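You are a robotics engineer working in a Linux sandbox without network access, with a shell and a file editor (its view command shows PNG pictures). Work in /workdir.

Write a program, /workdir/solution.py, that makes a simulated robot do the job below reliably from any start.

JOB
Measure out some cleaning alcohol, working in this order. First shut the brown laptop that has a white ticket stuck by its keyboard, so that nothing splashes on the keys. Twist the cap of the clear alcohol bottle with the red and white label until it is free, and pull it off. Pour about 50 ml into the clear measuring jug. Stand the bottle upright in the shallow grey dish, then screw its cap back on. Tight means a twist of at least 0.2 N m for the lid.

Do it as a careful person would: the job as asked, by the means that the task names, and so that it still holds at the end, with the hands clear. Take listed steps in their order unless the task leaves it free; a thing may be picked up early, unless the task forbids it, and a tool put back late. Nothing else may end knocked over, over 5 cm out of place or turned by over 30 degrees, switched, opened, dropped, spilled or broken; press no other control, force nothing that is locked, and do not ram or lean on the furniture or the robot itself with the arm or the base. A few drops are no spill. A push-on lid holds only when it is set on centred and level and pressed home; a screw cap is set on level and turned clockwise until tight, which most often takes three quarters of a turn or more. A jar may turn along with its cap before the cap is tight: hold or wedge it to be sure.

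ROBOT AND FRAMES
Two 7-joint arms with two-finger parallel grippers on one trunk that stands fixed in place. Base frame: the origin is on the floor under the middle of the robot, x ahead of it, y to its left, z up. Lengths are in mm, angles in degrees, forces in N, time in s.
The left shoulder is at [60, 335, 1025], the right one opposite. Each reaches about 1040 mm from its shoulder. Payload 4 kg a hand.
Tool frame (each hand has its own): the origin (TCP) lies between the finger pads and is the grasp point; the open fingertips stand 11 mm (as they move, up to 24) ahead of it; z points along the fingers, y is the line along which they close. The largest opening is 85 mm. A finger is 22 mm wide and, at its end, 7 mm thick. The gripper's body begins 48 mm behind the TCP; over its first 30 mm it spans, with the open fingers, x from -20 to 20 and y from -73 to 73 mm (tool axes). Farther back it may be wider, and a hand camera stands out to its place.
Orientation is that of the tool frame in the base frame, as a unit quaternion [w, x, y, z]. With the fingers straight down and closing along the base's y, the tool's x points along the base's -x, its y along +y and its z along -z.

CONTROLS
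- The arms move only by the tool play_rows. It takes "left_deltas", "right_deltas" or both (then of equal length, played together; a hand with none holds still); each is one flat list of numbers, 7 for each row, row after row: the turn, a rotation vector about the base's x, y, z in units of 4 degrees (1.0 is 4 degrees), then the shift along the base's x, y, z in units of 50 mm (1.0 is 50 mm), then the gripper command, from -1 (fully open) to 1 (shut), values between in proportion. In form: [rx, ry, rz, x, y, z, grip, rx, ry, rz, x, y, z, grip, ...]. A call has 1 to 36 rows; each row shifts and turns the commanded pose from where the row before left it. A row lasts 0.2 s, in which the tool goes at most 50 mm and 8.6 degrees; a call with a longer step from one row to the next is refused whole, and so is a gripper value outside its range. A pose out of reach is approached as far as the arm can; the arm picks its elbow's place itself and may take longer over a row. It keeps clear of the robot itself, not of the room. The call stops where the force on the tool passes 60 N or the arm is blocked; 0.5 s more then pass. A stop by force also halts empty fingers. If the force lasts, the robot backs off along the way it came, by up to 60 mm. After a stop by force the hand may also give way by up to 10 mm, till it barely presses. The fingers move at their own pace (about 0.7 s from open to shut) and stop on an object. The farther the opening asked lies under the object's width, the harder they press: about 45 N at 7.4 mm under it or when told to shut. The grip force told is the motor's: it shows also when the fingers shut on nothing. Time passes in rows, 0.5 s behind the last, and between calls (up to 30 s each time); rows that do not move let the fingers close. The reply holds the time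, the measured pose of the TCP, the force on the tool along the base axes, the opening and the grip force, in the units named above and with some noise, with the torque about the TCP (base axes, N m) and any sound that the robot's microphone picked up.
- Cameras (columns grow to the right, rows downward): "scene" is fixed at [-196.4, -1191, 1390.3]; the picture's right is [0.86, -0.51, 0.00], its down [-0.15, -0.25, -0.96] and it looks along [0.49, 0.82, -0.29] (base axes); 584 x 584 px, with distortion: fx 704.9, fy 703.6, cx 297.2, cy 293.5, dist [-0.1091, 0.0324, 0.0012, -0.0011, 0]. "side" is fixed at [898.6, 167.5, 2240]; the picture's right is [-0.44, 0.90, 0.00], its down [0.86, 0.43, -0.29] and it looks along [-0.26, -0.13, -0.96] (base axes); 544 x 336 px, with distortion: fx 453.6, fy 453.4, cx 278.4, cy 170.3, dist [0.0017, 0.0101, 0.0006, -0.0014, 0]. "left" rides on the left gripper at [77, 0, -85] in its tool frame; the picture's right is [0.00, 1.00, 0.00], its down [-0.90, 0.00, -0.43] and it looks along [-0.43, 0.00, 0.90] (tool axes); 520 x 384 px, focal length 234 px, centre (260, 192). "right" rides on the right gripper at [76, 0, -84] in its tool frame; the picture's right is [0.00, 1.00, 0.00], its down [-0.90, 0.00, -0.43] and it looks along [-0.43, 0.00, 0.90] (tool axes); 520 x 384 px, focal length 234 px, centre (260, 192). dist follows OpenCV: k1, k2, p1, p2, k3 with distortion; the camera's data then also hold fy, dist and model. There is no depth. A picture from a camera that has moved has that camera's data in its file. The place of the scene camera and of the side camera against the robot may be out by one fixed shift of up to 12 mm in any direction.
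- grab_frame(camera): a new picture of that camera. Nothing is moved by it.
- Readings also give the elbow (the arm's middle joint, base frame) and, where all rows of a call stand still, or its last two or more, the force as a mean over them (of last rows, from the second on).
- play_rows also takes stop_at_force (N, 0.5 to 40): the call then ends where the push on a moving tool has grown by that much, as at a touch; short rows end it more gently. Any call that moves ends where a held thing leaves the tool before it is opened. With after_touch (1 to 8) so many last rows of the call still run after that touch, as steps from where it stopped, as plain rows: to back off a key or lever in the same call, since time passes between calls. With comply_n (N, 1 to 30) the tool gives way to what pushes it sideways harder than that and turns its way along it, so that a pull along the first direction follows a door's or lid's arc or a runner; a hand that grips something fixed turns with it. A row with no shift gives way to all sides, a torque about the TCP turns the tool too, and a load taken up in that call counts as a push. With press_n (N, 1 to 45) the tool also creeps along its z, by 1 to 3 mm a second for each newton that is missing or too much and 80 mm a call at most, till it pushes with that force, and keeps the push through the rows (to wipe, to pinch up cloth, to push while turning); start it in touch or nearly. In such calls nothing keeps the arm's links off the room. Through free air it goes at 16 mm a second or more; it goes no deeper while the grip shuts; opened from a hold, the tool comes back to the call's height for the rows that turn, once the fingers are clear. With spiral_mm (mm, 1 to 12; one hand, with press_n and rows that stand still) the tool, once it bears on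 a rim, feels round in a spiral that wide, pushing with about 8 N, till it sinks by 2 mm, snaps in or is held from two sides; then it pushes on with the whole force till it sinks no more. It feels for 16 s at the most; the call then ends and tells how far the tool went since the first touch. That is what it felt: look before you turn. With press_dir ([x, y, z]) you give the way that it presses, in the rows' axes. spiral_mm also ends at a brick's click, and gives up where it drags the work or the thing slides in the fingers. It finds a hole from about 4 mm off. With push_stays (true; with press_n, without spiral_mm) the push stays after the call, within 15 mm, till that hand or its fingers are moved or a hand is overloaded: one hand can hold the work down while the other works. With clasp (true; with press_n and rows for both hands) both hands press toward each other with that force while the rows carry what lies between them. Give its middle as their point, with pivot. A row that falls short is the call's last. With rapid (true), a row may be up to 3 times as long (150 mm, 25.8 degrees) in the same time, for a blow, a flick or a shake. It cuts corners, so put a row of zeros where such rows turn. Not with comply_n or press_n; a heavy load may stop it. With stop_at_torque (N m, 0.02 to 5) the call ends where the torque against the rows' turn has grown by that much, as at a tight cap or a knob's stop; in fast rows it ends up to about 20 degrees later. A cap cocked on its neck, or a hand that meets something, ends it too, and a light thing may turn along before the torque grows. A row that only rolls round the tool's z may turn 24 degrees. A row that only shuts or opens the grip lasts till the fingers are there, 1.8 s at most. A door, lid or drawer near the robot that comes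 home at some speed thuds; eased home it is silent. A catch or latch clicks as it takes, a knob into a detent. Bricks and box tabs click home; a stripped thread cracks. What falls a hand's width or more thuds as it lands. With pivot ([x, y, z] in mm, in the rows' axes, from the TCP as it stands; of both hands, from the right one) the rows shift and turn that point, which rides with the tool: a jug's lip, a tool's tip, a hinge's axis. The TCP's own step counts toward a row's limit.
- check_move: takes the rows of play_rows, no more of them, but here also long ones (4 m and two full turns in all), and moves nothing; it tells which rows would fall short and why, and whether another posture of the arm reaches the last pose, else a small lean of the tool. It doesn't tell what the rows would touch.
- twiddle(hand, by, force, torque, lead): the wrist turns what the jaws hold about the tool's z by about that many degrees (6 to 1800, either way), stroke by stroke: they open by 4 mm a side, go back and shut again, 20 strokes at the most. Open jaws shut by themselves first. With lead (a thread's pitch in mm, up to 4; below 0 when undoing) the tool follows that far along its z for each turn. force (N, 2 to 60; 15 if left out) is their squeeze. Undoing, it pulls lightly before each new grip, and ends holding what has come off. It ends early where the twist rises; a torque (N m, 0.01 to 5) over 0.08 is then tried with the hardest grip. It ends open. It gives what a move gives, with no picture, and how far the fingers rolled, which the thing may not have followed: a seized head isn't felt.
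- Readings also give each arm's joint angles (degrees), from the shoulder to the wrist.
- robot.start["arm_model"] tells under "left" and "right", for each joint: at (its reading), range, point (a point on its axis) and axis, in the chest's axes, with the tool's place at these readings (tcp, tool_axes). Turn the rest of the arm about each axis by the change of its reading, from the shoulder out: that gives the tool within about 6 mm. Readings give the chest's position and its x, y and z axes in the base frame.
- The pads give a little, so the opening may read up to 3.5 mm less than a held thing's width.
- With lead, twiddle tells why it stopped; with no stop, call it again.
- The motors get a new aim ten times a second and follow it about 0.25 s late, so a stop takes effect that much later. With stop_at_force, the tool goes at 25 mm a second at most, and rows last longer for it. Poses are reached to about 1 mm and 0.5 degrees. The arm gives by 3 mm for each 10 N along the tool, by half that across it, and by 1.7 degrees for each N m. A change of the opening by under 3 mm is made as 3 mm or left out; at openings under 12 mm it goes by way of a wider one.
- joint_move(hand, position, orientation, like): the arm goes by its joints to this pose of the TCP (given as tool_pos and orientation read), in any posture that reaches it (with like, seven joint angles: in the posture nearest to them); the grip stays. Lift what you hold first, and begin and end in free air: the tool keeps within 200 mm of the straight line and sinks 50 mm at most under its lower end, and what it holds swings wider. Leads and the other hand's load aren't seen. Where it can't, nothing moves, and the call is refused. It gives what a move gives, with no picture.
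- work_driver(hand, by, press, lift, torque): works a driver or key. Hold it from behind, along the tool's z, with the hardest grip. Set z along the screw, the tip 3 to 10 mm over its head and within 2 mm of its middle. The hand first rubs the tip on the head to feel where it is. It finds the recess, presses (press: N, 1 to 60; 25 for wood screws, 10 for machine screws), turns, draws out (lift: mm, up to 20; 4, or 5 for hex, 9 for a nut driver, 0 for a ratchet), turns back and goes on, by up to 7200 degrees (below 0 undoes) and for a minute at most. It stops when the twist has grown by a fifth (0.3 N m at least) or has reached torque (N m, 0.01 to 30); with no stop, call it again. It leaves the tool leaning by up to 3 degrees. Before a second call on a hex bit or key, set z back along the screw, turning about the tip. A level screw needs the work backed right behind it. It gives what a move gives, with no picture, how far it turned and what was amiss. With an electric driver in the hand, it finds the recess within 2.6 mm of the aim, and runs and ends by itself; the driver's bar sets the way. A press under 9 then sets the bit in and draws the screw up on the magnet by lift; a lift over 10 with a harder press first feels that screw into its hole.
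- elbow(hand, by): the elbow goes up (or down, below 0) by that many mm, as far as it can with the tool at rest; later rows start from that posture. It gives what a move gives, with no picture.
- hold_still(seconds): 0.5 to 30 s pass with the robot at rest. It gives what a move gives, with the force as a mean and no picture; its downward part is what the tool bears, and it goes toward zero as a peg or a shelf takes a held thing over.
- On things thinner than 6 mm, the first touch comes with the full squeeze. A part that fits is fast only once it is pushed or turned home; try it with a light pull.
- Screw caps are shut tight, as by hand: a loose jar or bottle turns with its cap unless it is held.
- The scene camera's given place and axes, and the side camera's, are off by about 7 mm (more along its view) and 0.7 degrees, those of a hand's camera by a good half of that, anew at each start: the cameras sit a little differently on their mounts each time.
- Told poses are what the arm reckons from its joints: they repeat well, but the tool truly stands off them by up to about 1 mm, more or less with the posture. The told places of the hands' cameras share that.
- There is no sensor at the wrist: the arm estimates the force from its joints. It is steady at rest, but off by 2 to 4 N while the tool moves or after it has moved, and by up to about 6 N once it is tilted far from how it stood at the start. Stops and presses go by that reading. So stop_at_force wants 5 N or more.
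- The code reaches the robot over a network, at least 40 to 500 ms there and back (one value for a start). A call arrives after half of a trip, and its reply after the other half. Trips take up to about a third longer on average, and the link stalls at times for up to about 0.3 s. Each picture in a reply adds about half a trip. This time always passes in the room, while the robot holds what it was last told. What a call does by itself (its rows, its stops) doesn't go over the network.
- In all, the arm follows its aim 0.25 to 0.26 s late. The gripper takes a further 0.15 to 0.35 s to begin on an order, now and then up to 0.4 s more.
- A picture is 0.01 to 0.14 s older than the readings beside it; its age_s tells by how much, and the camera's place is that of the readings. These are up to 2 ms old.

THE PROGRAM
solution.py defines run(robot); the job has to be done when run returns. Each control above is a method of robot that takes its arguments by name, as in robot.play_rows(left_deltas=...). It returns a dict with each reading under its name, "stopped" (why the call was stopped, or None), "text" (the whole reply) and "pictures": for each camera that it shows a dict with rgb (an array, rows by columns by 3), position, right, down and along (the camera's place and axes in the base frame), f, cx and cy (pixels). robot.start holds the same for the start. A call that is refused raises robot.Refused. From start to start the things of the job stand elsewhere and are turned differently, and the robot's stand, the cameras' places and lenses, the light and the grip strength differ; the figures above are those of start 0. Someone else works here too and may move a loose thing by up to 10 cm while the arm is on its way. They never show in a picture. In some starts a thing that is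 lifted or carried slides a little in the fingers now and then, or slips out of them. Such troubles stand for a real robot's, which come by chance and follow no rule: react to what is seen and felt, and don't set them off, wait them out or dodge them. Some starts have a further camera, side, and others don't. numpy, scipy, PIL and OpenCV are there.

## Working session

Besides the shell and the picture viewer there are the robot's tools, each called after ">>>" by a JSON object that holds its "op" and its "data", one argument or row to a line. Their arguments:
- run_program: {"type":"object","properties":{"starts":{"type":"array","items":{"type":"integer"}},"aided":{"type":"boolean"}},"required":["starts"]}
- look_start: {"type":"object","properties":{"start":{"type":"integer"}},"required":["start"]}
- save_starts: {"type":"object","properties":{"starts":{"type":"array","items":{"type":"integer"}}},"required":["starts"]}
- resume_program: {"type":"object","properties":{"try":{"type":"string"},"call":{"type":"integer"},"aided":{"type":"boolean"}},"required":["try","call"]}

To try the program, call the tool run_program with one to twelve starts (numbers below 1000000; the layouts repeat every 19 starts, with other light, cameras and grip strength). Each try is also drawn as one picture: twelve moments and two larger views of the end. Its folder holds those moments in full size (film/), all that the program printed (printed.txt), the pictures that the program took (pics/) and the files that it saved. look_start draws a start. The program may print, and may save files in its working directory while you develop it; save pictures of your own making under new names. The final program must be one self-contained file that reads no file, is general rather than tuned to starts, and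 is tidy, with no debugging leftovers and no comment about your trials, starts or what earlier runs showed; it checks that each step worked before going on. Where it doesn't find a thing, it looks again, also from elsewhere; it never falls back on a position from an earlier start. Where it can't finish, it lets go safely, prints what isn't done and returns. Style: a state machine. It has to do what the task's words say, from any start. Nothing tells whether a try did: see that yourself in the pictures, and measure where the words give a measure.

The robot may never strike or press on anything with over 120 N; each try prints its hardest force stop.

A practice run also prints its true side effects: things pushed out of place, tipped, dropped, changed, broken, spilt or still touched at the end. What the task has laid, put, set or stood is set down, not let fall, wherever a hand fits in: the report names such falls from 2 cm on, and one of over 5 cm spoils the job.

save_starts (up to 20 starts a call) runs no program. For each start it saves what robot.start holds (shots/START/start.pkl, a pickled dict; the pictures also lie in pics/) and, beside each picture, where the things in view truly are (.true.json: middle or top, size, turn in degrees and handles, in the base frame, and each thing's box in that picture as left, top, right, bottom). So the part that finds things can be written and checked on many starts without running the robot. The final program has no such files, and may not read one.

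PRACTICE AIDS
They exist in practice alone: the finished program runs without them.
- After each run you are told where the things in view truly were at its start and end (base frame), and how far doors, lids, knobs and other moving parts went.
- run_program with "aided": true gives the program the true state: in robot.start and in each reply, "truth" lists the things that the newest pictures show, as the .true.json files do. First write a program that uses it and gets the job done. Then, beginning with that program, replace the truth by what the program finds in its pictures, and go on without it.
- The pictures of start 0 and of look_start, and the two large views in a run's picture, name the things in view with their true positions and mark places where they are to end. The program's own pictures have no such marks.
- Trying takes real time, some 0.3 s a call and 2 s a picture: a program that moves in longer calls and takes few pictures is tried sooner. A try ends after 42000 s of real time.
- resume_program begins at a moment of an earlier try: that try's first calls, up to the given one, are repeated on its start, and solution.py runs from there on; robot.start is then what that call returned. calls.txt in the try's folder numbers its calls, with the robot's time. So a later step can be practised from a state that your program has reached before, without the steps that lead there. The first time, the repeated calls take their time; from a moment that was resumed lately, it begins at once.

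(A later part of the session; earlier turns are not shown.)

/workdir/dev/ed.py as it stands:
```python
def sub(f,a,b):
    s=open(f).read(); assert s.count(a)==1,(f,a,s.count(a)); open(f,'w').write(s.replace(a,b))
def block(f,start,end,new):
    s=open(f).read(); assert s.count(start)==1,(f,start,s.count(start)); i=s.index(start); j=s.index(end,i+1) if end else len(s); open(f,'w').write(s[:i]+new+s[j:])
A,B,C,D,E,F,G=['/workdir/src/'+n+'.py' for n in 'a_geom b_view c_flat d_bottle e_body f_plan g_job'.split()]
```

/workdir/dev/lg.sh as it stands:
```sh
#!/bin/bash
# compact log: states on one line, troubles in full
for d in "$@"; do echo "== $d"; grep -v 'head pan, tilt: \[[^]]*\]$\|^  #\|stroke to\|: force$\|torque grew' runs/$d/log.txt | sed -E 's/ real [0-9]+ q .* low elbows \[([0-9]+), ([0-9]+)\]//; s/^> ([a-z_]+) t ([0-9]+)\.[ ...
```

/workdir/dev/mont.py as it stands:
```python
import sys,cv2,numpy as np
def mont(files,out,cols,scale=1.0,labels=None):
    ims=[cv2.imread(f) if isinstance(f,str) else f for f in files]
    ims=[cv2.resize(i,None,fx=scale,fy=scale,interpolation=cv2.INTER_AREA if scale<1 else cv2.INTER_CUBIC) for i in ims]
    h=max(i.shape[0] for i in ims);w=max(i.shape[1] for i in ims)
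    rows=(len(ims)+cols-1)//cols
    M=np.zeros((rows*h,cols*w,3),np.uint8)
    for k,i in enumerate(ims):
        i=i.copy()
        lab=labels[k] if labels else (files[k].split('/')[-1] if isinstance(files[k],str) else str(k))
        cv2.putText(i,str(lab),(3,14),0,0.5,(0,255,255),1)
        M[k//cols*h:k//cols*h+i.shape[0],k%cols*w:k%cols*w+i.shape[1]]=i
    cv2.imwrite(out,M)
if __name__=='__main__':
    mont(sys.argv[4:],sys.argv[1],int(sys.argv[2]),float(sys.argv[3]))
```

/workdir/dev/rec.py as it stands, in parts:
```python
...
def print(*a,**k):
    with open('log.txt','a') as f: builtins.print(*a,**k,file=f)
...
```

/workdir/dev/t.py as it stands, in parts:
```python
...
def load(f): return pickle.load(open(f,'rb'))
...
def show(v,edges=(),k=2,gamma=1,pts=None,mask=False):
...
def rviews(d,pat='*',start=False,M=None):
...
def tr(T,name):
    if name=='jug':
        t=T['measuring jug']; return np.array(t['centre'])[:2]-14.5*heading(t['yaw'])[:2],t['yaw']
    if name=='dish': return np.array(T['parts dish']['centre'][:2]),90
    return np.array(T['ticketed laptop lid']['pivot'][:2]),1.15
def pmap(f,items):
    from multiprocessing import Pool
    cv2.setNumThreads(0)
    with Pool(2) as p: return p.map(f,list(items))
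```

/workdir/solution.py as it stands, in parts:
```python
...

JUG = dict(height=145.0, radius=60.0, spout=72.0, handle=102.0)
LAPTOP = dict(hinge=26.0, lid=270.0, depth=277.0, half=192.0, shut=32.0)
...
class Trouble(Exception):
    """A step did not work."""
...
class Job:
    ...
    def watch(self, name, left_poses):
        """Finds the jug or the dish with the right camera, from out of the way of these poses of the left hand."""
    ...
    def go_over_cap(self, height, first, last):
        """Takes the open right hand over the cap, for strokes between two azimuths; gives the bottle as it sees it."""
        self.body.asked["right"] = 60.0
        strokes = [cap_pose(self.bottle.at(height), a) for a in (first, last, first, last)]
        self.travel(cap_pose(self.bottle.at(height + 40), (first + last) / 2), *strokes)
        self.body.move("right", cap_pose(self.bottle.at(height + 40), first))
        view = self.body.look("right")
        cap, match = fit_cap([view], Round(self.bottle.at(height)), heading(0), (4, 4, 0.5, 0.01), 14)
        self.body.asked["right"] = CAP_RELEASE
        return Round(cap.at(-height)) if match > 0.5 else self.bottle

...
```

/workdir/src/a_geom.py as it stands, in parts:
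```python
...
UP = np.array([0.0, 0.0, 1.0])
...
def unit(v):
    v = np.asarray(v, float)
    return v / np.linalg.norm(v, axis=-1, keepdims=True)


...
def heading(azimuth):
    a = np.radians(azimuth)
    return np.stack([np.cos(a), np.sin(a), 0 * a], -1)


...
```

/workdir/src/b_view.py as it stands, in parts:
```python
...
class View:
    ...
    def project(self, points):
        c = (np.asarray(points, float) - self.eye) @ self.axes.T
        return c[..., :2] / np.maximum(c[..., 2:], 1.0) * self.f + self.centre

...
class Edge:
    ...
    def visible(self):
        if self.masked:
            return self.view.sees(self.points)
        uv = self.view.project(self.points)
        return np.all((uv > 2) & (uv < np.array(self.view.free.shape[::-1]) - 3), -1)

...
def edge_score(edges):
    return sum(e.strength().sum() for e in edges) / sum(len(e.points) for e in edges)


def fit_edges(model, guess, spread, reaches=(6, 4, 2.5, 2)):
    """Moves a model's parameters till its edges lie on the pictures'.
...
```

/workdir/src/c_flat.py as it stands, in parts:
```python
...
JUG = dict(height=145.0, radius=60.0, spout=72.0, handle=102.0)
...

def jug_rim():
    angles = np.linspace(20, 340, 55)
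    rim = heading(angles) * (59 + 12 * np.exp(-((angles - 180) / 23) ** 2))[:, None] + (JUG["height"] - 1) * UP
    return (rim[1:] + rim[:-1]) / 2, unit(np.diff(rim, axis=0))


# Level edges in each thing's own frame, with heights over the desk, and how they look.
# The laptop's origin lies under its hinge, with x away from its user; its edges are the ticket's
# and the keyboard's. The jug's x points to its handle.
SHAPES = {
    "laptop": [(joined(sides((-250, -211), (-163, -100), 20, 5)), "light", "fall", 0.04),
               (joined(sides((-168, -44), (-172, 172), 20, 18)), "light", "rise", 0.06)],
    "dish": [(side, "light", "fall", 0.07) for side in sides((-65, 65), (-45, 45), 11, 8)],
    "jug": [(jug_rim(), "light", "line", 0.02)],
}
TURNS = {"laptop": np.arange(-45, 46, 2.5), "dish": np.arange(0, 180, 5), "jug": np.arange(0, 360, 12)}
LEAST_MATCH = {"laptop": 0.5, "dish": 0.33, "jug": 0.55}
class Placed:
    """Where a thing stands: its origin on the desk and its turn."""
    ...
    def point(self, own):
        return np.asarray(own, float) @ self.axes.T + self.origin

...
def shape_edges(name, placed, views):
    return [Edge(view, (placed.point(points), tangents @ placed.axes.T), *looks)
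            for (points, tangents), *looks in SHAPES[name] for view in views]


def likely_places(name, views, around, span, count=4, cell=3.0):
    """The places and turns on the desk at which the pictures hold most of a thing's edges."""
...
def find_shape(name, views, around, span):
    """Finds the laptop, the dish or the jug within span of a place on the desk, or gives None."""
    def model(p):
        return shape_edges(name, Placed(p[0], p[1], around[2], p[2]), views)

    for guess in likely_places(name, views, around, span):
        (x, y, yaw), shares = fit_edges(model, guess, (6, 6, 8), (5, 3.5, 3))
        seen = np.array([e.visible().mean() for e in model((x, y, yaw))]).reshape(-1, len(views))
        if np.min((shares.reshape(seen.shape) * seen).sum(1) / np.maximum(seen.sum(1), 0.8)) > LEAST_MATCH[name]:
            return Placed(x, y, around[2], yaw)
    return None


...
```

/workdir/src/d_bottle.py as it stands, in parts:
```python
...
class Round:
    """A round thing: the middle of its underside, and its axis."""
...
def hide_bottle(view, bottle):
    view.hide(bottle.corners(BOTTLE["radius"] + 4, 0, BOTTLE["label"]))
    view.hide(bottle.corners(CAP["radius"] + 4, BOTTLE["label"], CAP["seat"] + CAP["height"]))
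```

>>> {"op": "run_program", "data": {
  "starts": [220,221,222,224],
  "aided": true
}}

```text
start 220: the program ran to its end; ended at 107 s after 34 calls; force stops 0; side effects: none; picture: runs/030_start220/film.png
truly, at the start (base frame, mm): ticketed laptop lid middle [809.0, 344.0, 914.0], turned to 70.0 degrees (shut 0.0, open 112.0); alcohol bottle middle [558.0, 60.0, 844.0], turned 36.0 degrees; measuring jug middle [516.0, -218.0, 832.0], turned 83.0 degrees; parts dish middle [750.0, -20.0, 766.0], turned 90.0 degrees; lid middle [558.0, 60.0, 923.0], turned 36.0 degrees
truly, at the end (base frame, mm): ticketed laptop lid middle [718.0, 342.0, 786.0], turned to -0.0 degrees (shut 0.0, open 112.0); alcohol bottle middle [558.0, 60.0, 844.0], turned 36.0 degrees; measuring jug middle [514.0, -218.0, 832.0], turned 83.0 degrees; parts dish middle [750.0, -20.0, 766.0], turned 90.0 degrees; ticketed laptop middle [720.0, 342.0, 770.0], turned -89.0 degrees; lid middle [558.0, 60.0, 923.0], turned 36.0 degrees
truly, parts that move: ticketed laptop lid turns from 0 (shut) to 112 (open) degrees: 70 at the start, -0 to 70 on the way, -0 at the end; ticketed laptop test button slides from 0 (shut) to 2 (open) mm: -0 at the start, -0 to -0 on the way, -0 at the end; right desk top drawer slides from 0 (shut) to 430 (open) mm: 0 at the start, 0 to 0 on the way, 0 at the end; right desk second drawer slides from 0 (shut) to 430 (open) mm: 0 at the start, 0 to 0 on the way, 0 at the end

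start 221: the program ran to its end; ended at 94 s after 35 calls; force stops 0; side effects: none; picture: runs/030_start221/film.png
truly, at the start (base frame, mm): ticketed laptop lid middle [759.0, 144.0, 914.0], turned to 70.0 degrees (shut 0.0, open 112.0); alcohol bottle middle [566.0, -236.0, 844.0], turned -95.0 degrees; measuring jug middle [548.0, -444.0, 832.0], turned -65.0 degrees; parts dish middle [700.0, -220.0, 766.0], turned 90.0 degrees; lid middle [566.0, -236.0, 923.0], turned -95.0 degrees; computer mouse middle [588.0, 599.0, 777.0], turned -80.0 degrees
truly, at the end (base frame, mm): ticketed laptop lid middle [668.0, 142.0, 786.0], turned to -0.0 degrees (shut 0.0, open 112.0); alcohol bottle middle [566.0, -236.0, 844.0], turned -95.0 degrees; measuring jug middle [547.0, -444.0, 832.0], turned -66.0 degrees; parts dish middle [700.0, -220.0, 766.0], turned 90.0 degrees; ticketed laptop middle [670.0, 142.0, 770.0], turned -89.0 degrees; lid middle [566.0, -236.0, 923.0], turned -95.0 degrees
truly, parts that move: ticketed laptop lid turns from 0 (shut) to 112 (open) degrees: 70 at the start, -0 to 70 on the way, -0 at the end; ticketed laptop power button slides from 0 (shut) to 2 (open) mm: -0 at the start, -0 to -0 on the way, -0 at the end; ticketed laptop test button slides from 0 (shut) to 2 (open) mm: -0 at the start, -0 to -0 on the way, -0 at the end; right desk top drawer slides from 0 (shut) to 430 (open) mm: 0 at the start, 0 to 0 on the way, 0 at the end; right desk second drawer slides from 0 (shut) to 430 (open) mm: 0 at the start, 0 to 0 on the way, 0 at the end

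start 222: the program ran to its end; ended at 100 s after 35 calls; force stops 0; side effects: none; picture: runs/030_start222/film.png
truly, at the start (base frame, mm): ticketed laptop lid middle [909.0, 194.0, 914.0], turned to 70.0 degrees (shut 0.0, open 112.0); alcohol bottle middle [581.0, -114.0, 844.0], turned 44.0 degrees; measuring jug middle [654.0, -291.0, 832.0], turned -108.0 degrees; parts dish middle [850.0, -170.0, 766.0], turned 90.0 degrees; lid middle [581.0, -114.0, 923.0], turned 44.0 degrees
truly, at the end (base frame, mm): ticketed laptop lid middle [818.0, 192.0, 786.0], turned to -0.0 degrees (shut 0.0, open 112.0); alcohol bottle middle [581.0, -114.0, 844.0], turned 44.0 degrees; measuring jug middle [655.0, -291.0, 832.0], turned -108.0 degrees; parts dish middle [850.0, -170.0, 766.0], turned 90.0 degrees; lid middle [581.0, -114.0, 923.0], turned 44.0 degrees; ticketed laptop middle [820.0, 192.0, 770.0], turned -89.0 degrees
truly, parts that move: ticketed laptop lid turns from 0 (shut) to 112 (open) degrees: 70 at the start, -0 to 70 on the way, -0 at the end; ticketed laptop power button slides from 0 (shut) to 2 (open) mm: -0 at the start, -0 to -0 on the way, -0 at the end; ticketed laptop test button slides from 0 (shut) to 2 (open) mm: -0 at the start, -0 to -0 on the way, -0 at the end; right desk top drawer slides from 0 (shut) to 430 (open) mm: 0 at the start, 0 to 0 on the way, 0 at the end; right desk second drawer slides from 0 (shut) to 430 (open) mm: 0 at the start, 0 to 0 on the way, 0 at the end

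start 224: the program ran to its end; ended at 97 s after 35 calls; force stops 0; side effects: none; picture: runs/030_start224/film.png
truly, at the start (base frame, mm): ticketed laptop lid middle [759.0, 144.0, 914.0], turned to 70.0 degrees (shut 0.0, open 112.0); alcohol bottle middle [547.0, -258.0, 844.0], turned -148.0 degrees; measuring jug middle [579.0, -457.0, 832.0], turned -16.0 degrees; parts dish middle [700.0, -220.0, 766.0], turned 90.0 degrees; lid middle [547.0, -258.0, 923.0], turned -149.0 degrees; computer mouse middle [588.0, 599.0, 777.0], turned -80.0 degrees
truly, at the end (base frame, mm): ticketed laptop lid middle [668.0, 142.0, 786.0], turned to -0.0 degrees (shut 0.0, open 112.0); alcohol bottle middle [547.0, -258.0, 844.0], turned -148.0 degrees; measuring jug middle [579.0, -457.0, 832.0], turned -16.0 degrees; parts dish middle [700.0, -220.0, 766.0], turned 90.0 degrees; ticketed laptop middle [670.0, 142.0, 770.0], turned -89.0 degrees; lid middle [547.0, -258.0, 923.0], turned -149.0 degrees
truly, parts that move: ticketed laptop lid turns from 0 (shut) to 112 (open) degrees: 70 at the start, -0 to 70 on the way, -0 at the end; right desk top drawer slides from 0 (shut) to 430 (open) mm: 0 at the start, 0 to 0 on the way, 0 at the end; right desk second drawer slides from 0 (shut) to 430 (open) mm: 0 at the start, 0 to 0 on the way, 0 at the end
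```

```bash
cd /workdir && N=45 W=220 dev/lg.sh $(ls runs | grep ^030); grep -h 'find_shape jug' runs/030*/log.txt
```

```text
== 030_start220
>survey 0 >shut_lid 33 >go_to_bottle 70 
   case 1 jug was [ 513.6 -232.9  759.9]
   at [583.8, -188.5, 899.6] [-3.4, -1.4, 0.9]
go_to_bottle: the right hand did not get to its place: stopped in row 5 (right hand): the force on the tool changed by as much as was asked; the commanded pose now lies on the row's line, as far along as the tool got
>recover 85 >find_jug 101 >go_to_bottle 106 
   jug now [ 513.4 -233.4  759.9]
>report 106 
Not done: pouring 50 ml, standing the bottle in the dish, screwing the cap back on, the last look at the bottle.
>end 106 real 286 

== 030_start221
>survey 0 >shut_lid 30 >go_to_bottle 63 
   case 1 jug was [ 541.5 -433.4  761.1]
   at [624.0, -421.0, 899.8] [-1.3, -0.9, 0.1]
go_to_bottle: the right hand did not get to its place: stopped in row 5 (right hand): the force on the tool changed by as much as was asked; the commanded pose now lies on the row's line, as far along as the tool got
>recover 76 >find_jug 89 >go_to_bottle 94 
   jug now [ 539.4 -433.6  761.1]
>report 94 
Not done: pouring 50 ml, standing the bottle in the dish, screwing the cap back on, the last look at the bottle.
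>end 94 real 258 

== 030_start222
>survey 0 >shut_lid 37 >go_to_bottle 71 
   case 2 jug was [ 654.8 -279.6  763.1]
   at [665.6, -389.8, 883.6] [-0.1, 0.0, 1.2]
go_to_bottle: the right hand did not get to its place: stopped in row 5 (right hand): the force on the tool changed by as much as was asked; the commanded pose now lies on the row's line, as far along as the tool got
>recover 83 >find_jug 95 >go_to_bottle 100 
   jug now [ 657.3 -279.5  763.1]
>report 100 
Not done: pouring 50 ml, standing the bottle in the dish, screwing the cap back on, the last look at the bottle.
>end 100 real 274 

== 030_start224
>survey 0 >shut_lid 31 >go_to_bottle 65 
   case 0 jug was [ 562.7 -454.9  761.1]
   at [587.5, -357.9, 920.7] [-0.3, 0.5, 1.5]
go_to_bottle: the right hand did not get to its place: stopped in row 4 (right hand): the force on the tool changed by as much as was asked; the commanded pose now lies on the row's line, as far along as the tool got
>recover 77 >find_jug 92 >go_to_bottle 96 
   jug now [ 565.3 -455.9  761.1]
>report 96 
Not done: pouring 50 ml, standing the bottle in the dish, screwing the cap back on, the last look at the bottle.
>end 96 real 268 

  #3 find_shape jug P[ 513.6 -232.9] 79 err [-0.6 -0.5]
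  #6 find_shape jug P[ 513.4 -233.4] 80 err [ 1.1 -1. ]
  #3 find_shape jug P[ 541.5 -433.4] 292 err [-0.4 -2.5]
  #6 find_shape jug P[ 539.4 -433.6] 291 err [-1.7 -2.9]
  #3 find_shape jug P[ 654.8 -279.6] 251 err [-3.7 -2.4]
  #6 find_shape jug P[ 657.3 -279.5] 253 err [-2.2 -2.2]
  #3 find_shape jug P[ 562.7 -454.9] 343 err [-2.4 -1.9]
  #6 find_shape jug P[ 565.3 -455.9] 126 err [ 0.2 -2.9]
```

```bash
cd /workdir && python3 - <<'E'
import glob,re,pickle,numpy as np
n=bad=0
for d in sorted(glob.glob('runs/0[23]*')):
    try: L=open(d+'/log.txt').read()
    except: continue
    for m in re.finditer(r'#(\d+) find_shape jug P\[.*?\] (-?\d+) err \[(.*?)\]',L):
        f=glob.glob(d+'/%03d_*.pkl'%int(m[1]))
        if not f: continue
        t=pickle.load(open(f[0],'rb'))['truth']['measuring jug']['yaw']
        e=(int(m[2])-t+180)%360-180; n+=1
        if abs(e)>15: bad+=1; print(f[0],m[2],t,m[3])
print(n,bad)
E
cat dev/t.py
```

```text
runs/022_start161/024_go_to_jug_right.pkl 5 -24.0 0.1 0.6
runs/022_start161/026_go_to_jug_right.pkl 146 -24.0 -0.1  0.3
runs/022_start166/003_survey_right.pkl 325 63.0 -0.7 -3.8
runs/024_start199/029_go_to_jug_right.pkl 92 -24.0 -1.1  0.2
runs/025_start196/020_go_to_jug_right.pkl 187 18.0 -2.2 -2. 
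runs/025_start202/020_go_to_jug_right.pkl 138 -65.0  0.4 -1. 
runs/025_start204/003_survey_right.pkl 326 63.0  0.8 -1.2
runs/025_start207/021_bring_jug_nearer_right.pkl 115 -120.0 0.2 0.5
runs/025_start207/022_go_to_jug_right.pkl 81 -115.0 0.2 2. 
runs/026_start197/019_go_to_jug_right.pkl 192 -105.0  1.4 -0.9
runs/026_start216/019_go_to_jug_right.pkl 198 -105.0 -1.  1.
runs/026_start219/020_bring_jug_nearer_right.pkl 316 89.0  0.8 -0.1
runs/027_start222/020_go_to_jug_right.pkl 39 -108.0  0.9 -0.7
runs/027_start226/022_bring_jug_nearer_right.pkl 38 -120.0 0.4 0.3
runs/027_start226/024_bring_jug_nearer_right.pkl 40 -113.0  1.4 -0.1
runs/027_start226/063_put_jug_back_right.pkl 48 -105.0 1.  0.4
runs/029_start227/003_survey_right.pkl 293 113.0 2.2 1. 
runs/029_start227/022_bring_jug_nearer_right.pkl 311 113.0  0.6 -0.7
runs/029_start227/041_find_jug_right.pkl 307 114.0  2.7 -1.9
runs/030_start224/006_find_jug_right.pkl 126 -16.0  0.2 -2.9
152 20
import os; os.environ["OMP_NUM_THREADS"]="1"; os.environ["OPENBLAS_NUM_THREADS"]="1"
import sys,glob,json,pickle,os,time
sys.path.insert(0,'/workdir/dev')
for _f in sorted(glob.glob('/workdir/src/*.py')): exec(compile(open(_f).read(),_f,'exec'))
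from mont import mont
np.set_printoptions(precision=2,suppress=True,linewidth=170)
def load(f): return pickle.load(open(f,'rb'))
def truth(s):
    th={}
    for f in glob.glob(f'/workdir/shots/{s}/pics/*.true.json'):
        for t in json.load(open(f))['things']: th[t['name']]=t
    return th
_M={}
def mount_of(s,h):
    if (s,h) not in _M:
        st=load(f'/workdir/shots/{s}/start.pkl'); m=told_mount(st['pictures'][h],pose_in(st,h))
        e=mount_error([View(st['pictures'][h],pose_in(st,h),85,m)]); _M[s,h]=(m[0]+e,m[1])
    return _M[s,h]
def sview(s,h):
    st=load(f'/workdir/shots/{s}/start.pkl'); return View(st['pictures'][h],pose_in(st,h),st[h+'_grip_width'],mount_of(s,h))
def pview(f,h,s):
    d=load(f); return View(d['pic'],pose_in(d['last'],h),d['last'][h+'_grip_width'],mount_of(s,h))
def show(v,edges=(),k=2,gamma=1,pts=None,mask=False):
    im=(255*(np.clip(v.rgb,0,255)/255)**gamma).astype(np.uint8)[...,::-1]
    if mask: im=im.copy(); im[v.free<.5]//=2; im[...,0][v.free<.5]+=90
    im=cv2.resize(im,None,fx=k,fy=k,interpolation=cv2.INTER_CUBIC)
    P=[e.points for e in edges if e.view is v]+([pts] if pts is not None else [])
    for p in P:
        for u,w in v.project(p).reshape(-1,2):
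            if abs(u)<3000 and abs(w)<3000: cv2.circle(im,(int((u+.5)*k),int((w+.5)*k)),1,(0,255,0),-1)
    return im
def sproj(p,X):
    c=(np.asarray(X,float)-p['position'])@np.array([p['right'],p['down'],p['along']]).T
    K=np.array([[p['f'],0,p['cx']],[0,p['fy'],p['cy']],[0,0,1]])
    return cv2.projectPoints(c.reshape(-1,1,3),np.zeros(3),np.zeros(3),K,np.array(p['dist'],float))[0].reshape(-1,2)
def rundir(s): return sorted(glob.glob(f'/workdir/runs/*_start{s}'))[-1]
def rmounts(d):
    f=d+'/mounts.pk'
    if os.path.exists(f): return load(f)
    st=load(d+'/start.pkl'); M={}
    for h in HANDS:
        m=told_mount(st['pictures'][h],pose_in(st,h)); e=mount_error([View(st['pictures'][h],pose_in(st,h),85,m)]); M[h]=(m[0]+e,m[1])
    try: pickle.dump(M,open(f,'wb'))
    except OSError: pass
    return M
def rviews(d,pat='*',start=False,M=None):
    M=M or rmounts(d); V=[]; T={}
    if start:
        st=load(d+'/start.pkl')
        V=[View(st['pictures'][h],pose_in(st,h),85,M[h]) for h in HANDS]
    for f in sorted(glob.glob(d+f'/[0-9]{pat}.pkl')):
        h=f[:-4].split('_')[-1]
        if h not in HANDS: continue
        x=load(f); v=View(x['pic'],pose_in(x['last'],h),x['last'][h+'_grip_width'],M[h]); v.truth=x['truth']; v.name=os.path.basename(f)[:-4]; v.last=x['last']; V.append(v)
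    return V
def tr(T,name):
    if name=='jug':
        t=T['measuring jug']; return np.array(t['centre'])[:2]-14.5*heading(t['yaw'])[:2],t['yaw']
    if name=='dish': return np.array(T['parts dish']['centre'][:2]),90
    return np.array(T['ticketed laptop lid']['pivot'][:2]),1.15
def pmap(f,items):
    from multiprocessing import Pool
    cv2.setNumThreads(0)
    with Pool(2) as p: return p.map(f,list(items))
```

```bash
cd /workdir && cat > /tmp/h.py <<'E'
exec(open('/workdir/dev/t.py').read())
L=[('022_start166','003'),('024_start199','029'),('025_start196','020'),('025_start202','020'),('026_start197','019'),('026_start219','020'),('029_start227','003'),('030_start224','006'),('026_start210','019'),('026_start211','019'),('026_start212','003'),('026_start213','003')]
fs=[]
for d,n in L:
    V=rviews('/workdir/runs/'+d,n[1:]+'_*')
    v=[x for x in V if x.name.startswith(n)][0]
    o,y=tr(v.truth,'jug'); P=Placed(*o,760,y)
    pts=P.point([[r,0,h] for r,h in((60,145),(-72,145),(102,130),(102,60))])
    im=show(v,k=3,gamma=0.7,pts=pts); u,w=(v.project(P.point([[0,0,110]]))[0]*3).astype(int)
    im=cv2.copyMakeBorder(im,400,400,400,400,0)[w+400-200:w+400+200,u+400-200:u+400+200]
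    f=f'/tmp/j{len(fs)}.png'; cv2.imwrite(f,im); fs.append(f)
mont(fs,'/tmp/jm.png',4,1,[a+' '+b for a,b in L])
E
python3 /tmp/h.py
```

```text
(no output)
```

View /tmp/jm.png

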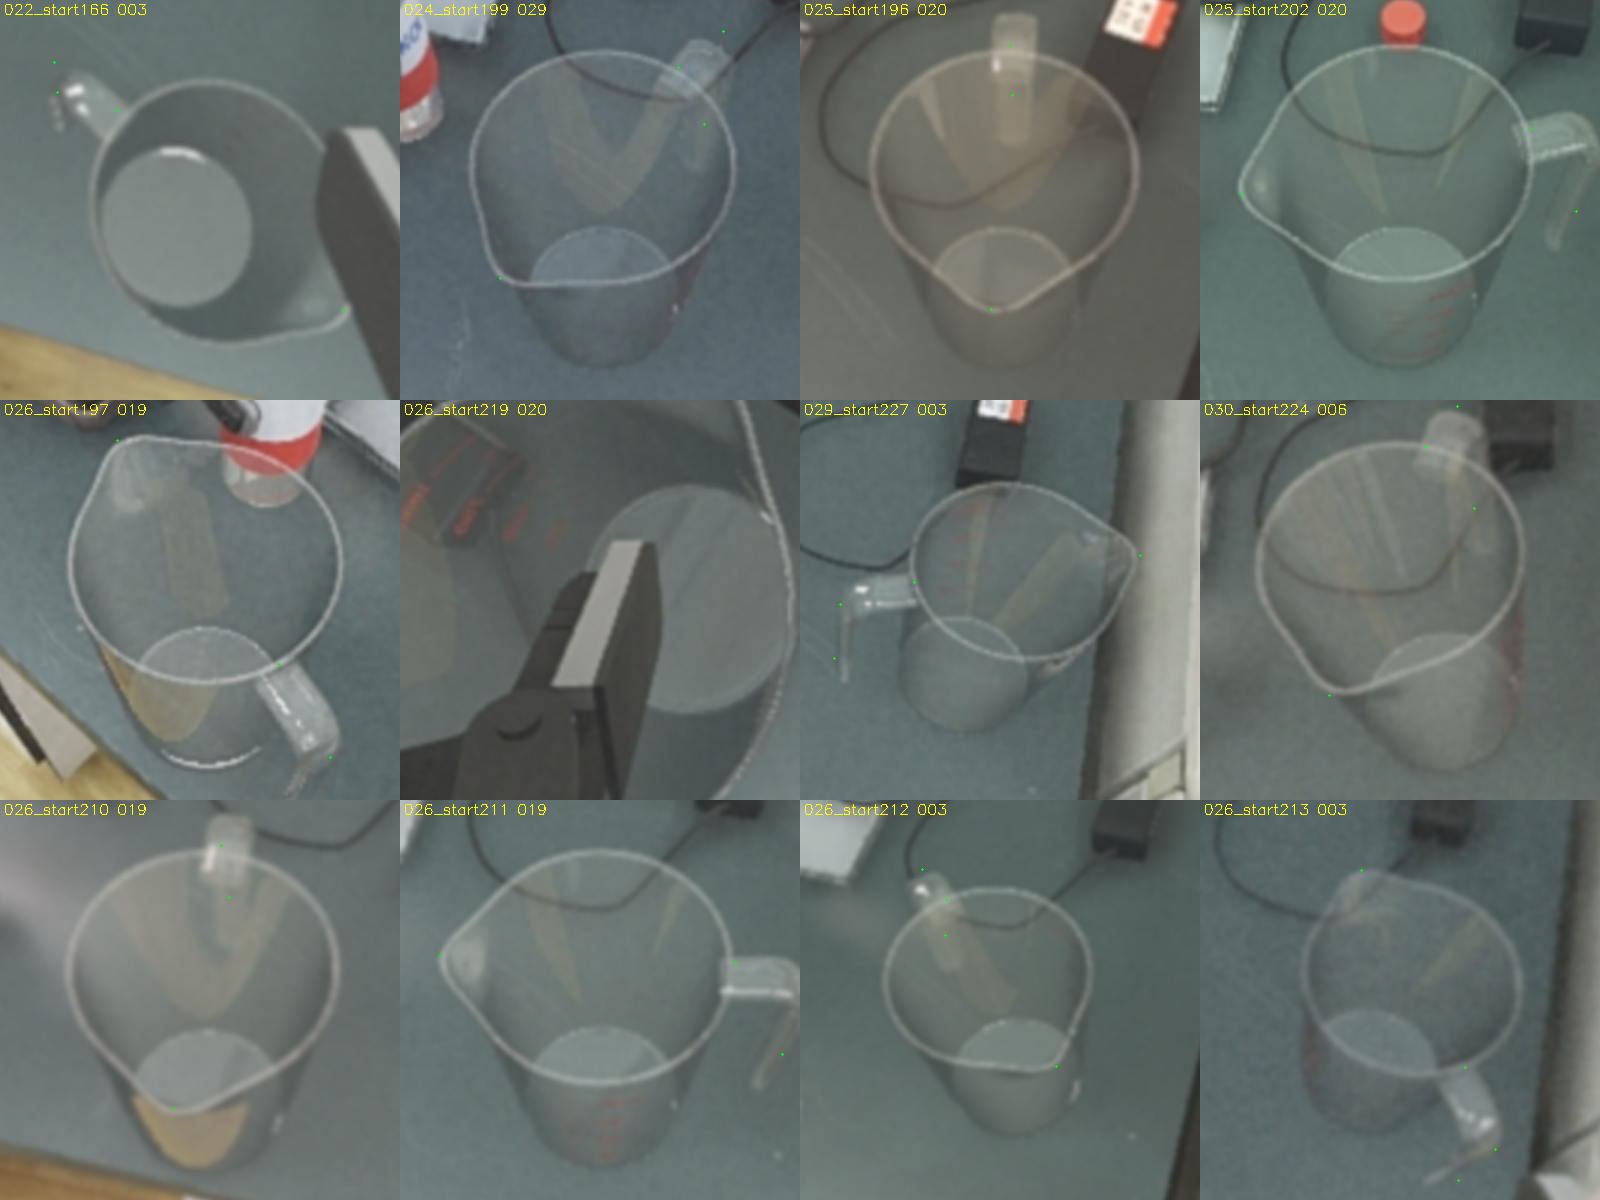

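```bash
cd /workdir && cat > dev/t_yaw.py <<'E'
exec(open('/workdir/dev/t.py').read())
def rim(gap,form,tip=71,r0=59):
    a=np.linspace(gap,360-gap,55 if gap else 61); d=np.abs(a-180)
    r=59+12*np.exp(-(d/23)**2) if form=='g' else np.interp(d,[0,6,12,18,24,30,36,45],np.array([tip,tip-1.3,67,63.5,61.3,60,59.3,59])) 
    p=heading(a)*r[:,None]+144*UP
    return (p[1:]+p[:-1])/2,unit(np.diff(p,axis=0))
def find2(name,views,around,span):
    def model(p): return shape_edges(name, Placed(p[0], p[1], around[2], p[2]), views)
    for guess in likely_places(name, views, around, span):
        x,y,_=fit_edges(model, guess, (6, 6, 8), (5,3.5))[0]
        yaw=max(TURNS[name],key=lambda a:edge_score(model((x,y,a))))
        (x, y, yaw), shares = fit_edges(model, (x,y,yaw), (6, 6, 8), (3.5, 3))
        seen = np.array([e.visible().mean() for e in model((x, y, yaw))]).reshape(-1, len(views))
        if np.min((shares.reshape(seen.shape) * seen).sum(1) / np.maximum(seen.sum(1), 0.8)) > LEAST_MATCH[name]:
            return Placed(x, y, around[2], yaw)
VAR=[(20,'g',find_shape),(0,'g',find_shape),(0,'g',find2),(0,'t',find2),(20,'g',find2)]
def one(d):
    out=[]
    S=rviews(d,'0[123]_survey*')
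    sets=[(S,250)]*(len(S)==3)+[([v],130 if 'go_to' in v.name or 'find' in v.name else 30) for v in rviews(d,'*jug*_right')]
    for V,span in sets:
        if 'measuring jug' not in V[-1].truth: continue
        o,y=tr(V[-1].truth,'jug'); row=[]
        for gap,form,f in VAR:
            SHAPES['jug']=[(rim(gap,form),"light","line",0.02)]
            P=f('jug',V,np.array([o[0]+4,o[1]-5,760.]),min(span,60))
            row.append((np.linalg.norm(P.origin[:2]-o),abs((P.yaw-y+180)%360-180)) if P else (np.nan,np.nan))
        out.append((d[-12:]+' '+V[-1].name,np.array(row)))
    return out
R=sum(pmap(one,[d for d in sorted(glob.glob('/workdir/runs/0[23]*')) if os.path.exists(d+'/start.pkl')]),[])
A=np.array([r[1] for r in R]); print(len(A),'miss',np.isnan(A[...,0]).sum(0),'yaw>15',(A[...,1]>15).sum(0),'pos',np.nanpercentile(A[...,0],[50,95,100],axis=0))
for n,r in R:
    if not (r[2:4,1]<15).all(): print(n,r[:,1])
E
time python3 dev/t_yaw.py
```

```text
multiprocessing.pool.RemoteTraceback: 
"""
Traceback (most recent call last):
  File "/workdir/dev/t_yaw.py", line 19, in one
    S=rviews(d,'0[123]_survey*')
  File "<string>", line 47, in rviews
  File "<string>", line 42, in rmounts
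KeyError: 'right'
"""

The above exception was the direct cause of the following exception:

Traceback (most recent call last):
  File "/workdir/dev/t_yaw.py", line 30, in <module>
    R=sum(pmap(one,[d for d in sorted(glob.glob('/workdir/runs/0[23]*')) if os.path.exists(d+'/start.pkl')]),[])
          ~~~~^^^^^^^^^^^^^^^^^^^^^^^^^^^^^^^^^^^^^^^^^^^^^^^^^^^^^^^^^^^^^^^^^^^^^^^^^^^^^^^^^^^^^^^^^^^^^^
  File "<string>", line 64, in pmap
KeyError: 'right'

real	0m35.325s
user	1m0.137s
sys	0m1.863s
```

```bash
cd /workdir && sed -i "s|if os.path.exists(d+'/start.pkl')|if glob.glob(d+'/001_survey*')|" dev/t_yaw.py && time python3 dev/t_yaw.py
```

```text
166 miss [14 15 14 14 14] yaw>15 [19 30  8  5  9] pos [[1.62 1.65 1.64 1.61 1.67]
 [3.59 3.68 3.65 3.57 3.67]
 [8.15 8.56 7.69 6.89 8.4 ]]
022_start158 003_survey_right [ 70.52 143.86  15.47   4.18 122.47]
022_start166 003_survey_right [18.9   6.15  6.44 33.85 80.44]
022_start166 018_go_to_jug_right [168.38   2.53  38.89   3.16  13.34]
025_start196 006_jugpic_right [nan nan nan nan nan]
025_start196 046_jugpic_right [nan nan nan nan nan]
025_start197 006_jugpic_right [nan nan nan nan nan]
025_start198 006_jugpic_right [nan nan nan nan nan]
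025_start198 046_jugpic_right [nan nan nan nan nan]
025_start200 006_jugpic_right [nan nan nan nan nan]
025_start200 021_bring_jug_nearer_right [ 30.   155.99 165.42 164.03   3.42]
025_start200 048_jugpic_right [nan nan nan nan nan]
025_start202 006_jugpic_right [nan nan nan nan nan]
025_start202 046_jugpic_right [nan nan nan nan nan]
025_start203 006_jugpic_right [nan nan nan nan nan]
025_start203 057_jugpic_right [nan nan nan nan nan]
025_start204 006_jugpic_right [nan nan nan nan nan]
025_start207 006_jugpic_right [nan nan nan nan nan]
025_start207 021_bring_jug_nearer_right [159.29   5.5  155.87   1.11 167.8 ]
025_start207 048_jugpic_right [nan nan nan nan nan]
027_start226 022_bring_jug_nearer_right [160.46 159.91 167.64   1.06 167.92]
027_start226 024_bring_jug_nearer_right [154.1  153.01 172.56 160.87 172.57]
027_start226 064_put_jug_back_right [  4.83 145.67 153.49   0.58   1.69]
027_start238 022_bring_jug_nearer_right [  0.13 162.65 162.47 162.71   2.08]
029_start227 022_bring_jug_nearer_right [110.29 176.55   2.92 158.97   5.71]
real	0m28.218s
user	0m53.371s
sys	0m0.631s
```

```bash
cd /workdir && cat > /tmp/e3.py <<'E'
exec(open('/workdir/dev/ed.py').read())
block(C,'def jug_rim():','# Level edges in each','''def jug_rim():
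    angles = np.linspace(0, 360, 61)
    radii = np.interp(np.abs(angles - 180), np.arange(0, 43, 6), [71, 69.7, 67, 63.5, 61.3, 60, 59.3, 59])
    rim = heading(angles) * radii[:, None] + (JUG["height"] - 1) * UP
    return (rim[1:] + rim[:-1]) / 2, unit(np.diff(rim, axis=0))


''')
sub(C,'''        (x, y, yaw), shares = fit_edges(model, guess, (6, 6, 8), (5, 3.5, 3))
''','''        x, y, _ = fit_edges(model, guess, (6, 6, 8), (5, 3.5))[0]
        yaw = max(TURNS[name], key=lambda yaw: edge_score(model((x, y, yaw))))
        (x, y, yaw), shares = fit_edges(model, (x, y, yaw), (6, 6, 8), (3.5, 3))
''')
E
python3 /tmp/e3.py; grep -n 'edge_score\|"spout"\|"handle"' src/*.py; cat > dev/t_find.py <<'E'
exec(open('/workdir/dev/t.py').read())
N={'jug':'measuring jug','dish':'parts dish','laptop':'ticketed laptop lid'}
def one(d):
    out=[]
    S=rviews(d,'0[123]_survey*')
    T=S[-1].truth
    if 'alcohol bottle' not in T or len(S)<3: return []
    b=Round(np.array(T['alcohol bottle']['centre'])-84*UP)
    for v in S: hide_bottle(v,b)
    sets=[(n,S,np.array([*m,760.]),450) for n,m in (("laptop", (800, 200)), ("dish", (650, -100)), ("jug", (650, -200)))]
    for n,pat in (('jug','*go_to_jug_right'),('dish','*go_to_dish_right')):
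        for v in rviews(d,pat): sets.append((n,[v],np.array([*tr(v.truth,n)[0]+[40,-50],760.]),130))
    for n,V,c,span in sets:
        if N[n] not in V[-1].truth: continue
        o,y=tr(V[-1].truth,n); P=find_shape(n,V,c,span); per=180 if n=='dish' else 360
        out.append((n+str(len(V)),d[-12:]+' '+V[-1].name,(np.linalg.norm(P.origin[:2]-o),abs((P.yaw-y+per/2)%per-per/2)) if P else (np.nan,np.nan)))
    # false finds: search where the thing is not; and the open laptop after shutting
    for n in ('jug','dish'):
        o=tr(T,n)[0]; P=find_shape(n,S[-1:],np.array([o[0]+(150 if n=='jug' else -150),o[1]+(-120 if n=='jug' else 100),760.]),100)
        if P and np.linalg.norm(P.origin[:2]-o)>15: print('FALSE',d,n,P.origin)
    for v in rviews(d,'*shut_lid_left'):
        if find_shape('laptop',[v],np.array([*tr(v.truth,'laptop')[0],760.]),30): print('OPEN?',d,v.name)
    return out
R=sum(pmap(one,[d for d in sorted(glob.glob('/workdir/runs/0[123]*')) if glob.glob(d+'/001_survey*')]),[])
for k in sorted({r[0] for r in R}):
    A=np.array([r[2] for r in R if r[0]==k]); print(k,len(A),'miss',np.isnan(A[:,0]).sum(),'pos',np.nanpercentile(A[:,0],[50,95,100]),'yaw',np.nanpercentile(A[:,1],[50,95,100]))
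for r in R:
    if not (r[2][0]<8 and r[2][1]<15): print(r)
E
time python3 dev/t_find.py
```

```text
src/b_view.py:122:def edge_score(edges):
src/c_flat.py:92:        yaw = max(TURNS[name], key=lambda yaw: edge_score(model((x, y, yaw))))
dish1 63 miss 0 pos [1.96 4.5  6.01] yaw [0.23 0.54 0.8 ]
dish3 76 miss 0 pos [2.62 6.54 7.88] yaw [0.28 0.96 1.84]
jug1 87 miss 0 pos [1.55 2.89 5.46] yaw [0.75 3.52 9.03]
jug3 76 miss 0 pos [2.12 3.98 6.16] yaw [ 0.98  3.97 33.86]
laptop3 76 miss 0 pos [3.43 6.18 7.78] yaw [0.17 0.62 1.  ]
('jug3', '022_start166 003_survey_right', (np.float64(3.893458035967255), 33.8563873585631))
real	4m15.337s
user	7m29.156s
sys	0m13.251s
```

```bash
cd /workdir && cat > dev/unused.py <<'E'
import ast,collections,re,glob
s=''.join(open(f).read() for f in sorted(glob.glob('/workdir/src/*.py'))); t=ast.parse(s)
use=collections.Counter(); defs=[]
for n in ast.walk(t):
    if isinstance(n,ast.Name) and isinstance(n.ctx,ast.Load): use[n.id]+=1
    if isinstance(n,ast.Attribute) and isinstance(n.ctx,ast.Load): use[n.attr]+=1
    if isinstance(n,ast.Constant) and isinstance(n.value,str): use[n.value]+=1
    if isinstance(n,(ast.FunctionDef,ast.ClassDef)): defs.append(n.name)
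    if isinstance(n,ast.Attribute) and isinstance(n.ctx,ast.Store): defs.append(n.attr)
for n in t.body:
    if isinstance(n,ast.Assign):
        defs+=[x.id for tt in n.targets for x in ast.walk(tt) if isinstance(x,ast.Name)]
        if isinstance(n.value,ast.Call) and getattr(n.value.func,'id','')=='dict':
            nm=n.targets[0].id
            for k in n.value.keywords:
                if f'{nm}["{k.arg}"]' not in s and f's["{k.arg}"]' not in s: print('key',nm,k.arg)
print('unused',[d for d in dict.fromkeys(defs) if not use[d] and d not in('run','__init__')])
for f in ast.walk(t):
    if isinstance(f,ast.FunctionDef):
        L={x.id for x in ast.walk(f) if isinstance(x,ast.Name) and isinstance(x.ctx,ast.Load)}
        S={x.id for x in ast.walk(f) if isinstance(x,ast.Name) and isinstance(x.ctx,ast.Store)}|{a.arg for a in f.args.args}
        if S-L-{'_','self'}: print('local',f.name,S-L-{'_','self'})
E
python3 dev/unused.py; grep -n '#' src/*.py | grep -v -- '-----'; grep -n 'print(' src/*.py; head -5 src/a_geom.py
```

```text
key JUG spout
key JUG handle
unused []
local likely_places {'plane'}
src/c_flat.py:28:# Level edges in each thing's own frame, with heights over the desk, and how they look.
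src/c_flat.py:29:# The laptop's origin lies under its hinge, with x away from its user; its edges are the ticket's
src/c_flat.py:30:# and the keyboard's. The jug's x points to its handle.
src/d_bottle.py:5:# Heights over the bottle's foot.
src/d_bottle.py:9:LOWEST_LEVEL = BOTTLE["band"] + 3.5  # the liquid does not show below this
src/e_body.py:5:MOST_ROLL = {"left": 85.0, "right": 180.0}  # the left wrist has to keep room to roll on for pouring
src/e_body.py:223:            postures.append(postures[0])  # if none will do, it ends in the best
src/f_plan.py:6:PITCHES = (30, 40, CAP_PITCH, 70, 90, 105, 120)  # at which a cap on the desk may be taken
src/f_plan.py:14:# Bodies are rows of spheres: x, y, z and radius.
src/g_job.py:5:# Stations for a hand: its place, azimuth and pitch.
src/g_job.py:14:RUN_OUT = 0.69  # the share of what stands above the lip that runs out in one go
src/g_job.py:31:        self.bottle = self.cap = None  # where they last stood or lay
src/g_job.py:32:        self.held = self.held_cap = None  # how they sit in the hands
src/g_job.py:37:        self.stray = False  # the cap is off and not standing upright at a place chosen for it
src/g_job.py:74:    # -- finding things
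src/g_job.py:176:    # -- the laptop
src/g_job.py:209:    # -- the bottle
src/g_job.py:294:    # -- pouring
src/g_job.py:381:    # -- the dish
src/g_job.py:415:    # -- the cap
src/g_job.py:634:    # -- ends
src/g_job.py:537:        print("The cap was not found on the desk.")
src/g_job.py:684:            print(f"About {self.poured_ml():.0f} ml were poured.")
src/g_job.py:686:        print(f"Not done: {', '.join(missing)}." if missing else "The job is done.")
src/g_job.py:699:            print(f"{state}: {trouble}")
import collections
import contextlib

import cv2
import numpy as np
```

```bash
cd /workdir && cat > /tmp/e4.py <<'E'
exec(open('/workdir/dev/ed.py').read())
sub(C,'JUG = dict(height=145.0, radius=60.0, spout=72.0, handle=102.0)','JUG = dict(height=145.0, radius=60.0)')
sub(A,'import collections\n','''"""Shuts the laptop, uncaps the alcohol bottle, pours 50 ml into the jug, stands the bottle in the dish and caps it.

The left hand shuts the lid and handles the bottle; the right hand handles the cap and keeps watch.
Things are found by fitting models of their edges to the pictures of the hands' cameras.
Lengths are in mm, angles in degrees, forces in N.
"""
import collections
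''')
sub(G,'''        self.body.asked["right"] = 60.0
        strokes = [''','''        if abs(last - first) < 10:
            raise Trouble("the right arm has no room to turn the cap")
        self.body.asked["right"] = 60.0
        strokes = [''')
E
python3 /tmp/e4.py; python3 dev/unused.py; awk 'length>120{print FILENAME": "FNR": "length}' src/*.py; cat src/*.py > solution.py; python3 -c "import solution"; wc solution.py; md5sum solution.py; cp solution.py old/final_a.py
```

```text
unused []
local likely_places {'plane'}
 1920 10766 92563 solution.py
5a63493a6ecfcda6007172e5c758cc2e  solution.py
```

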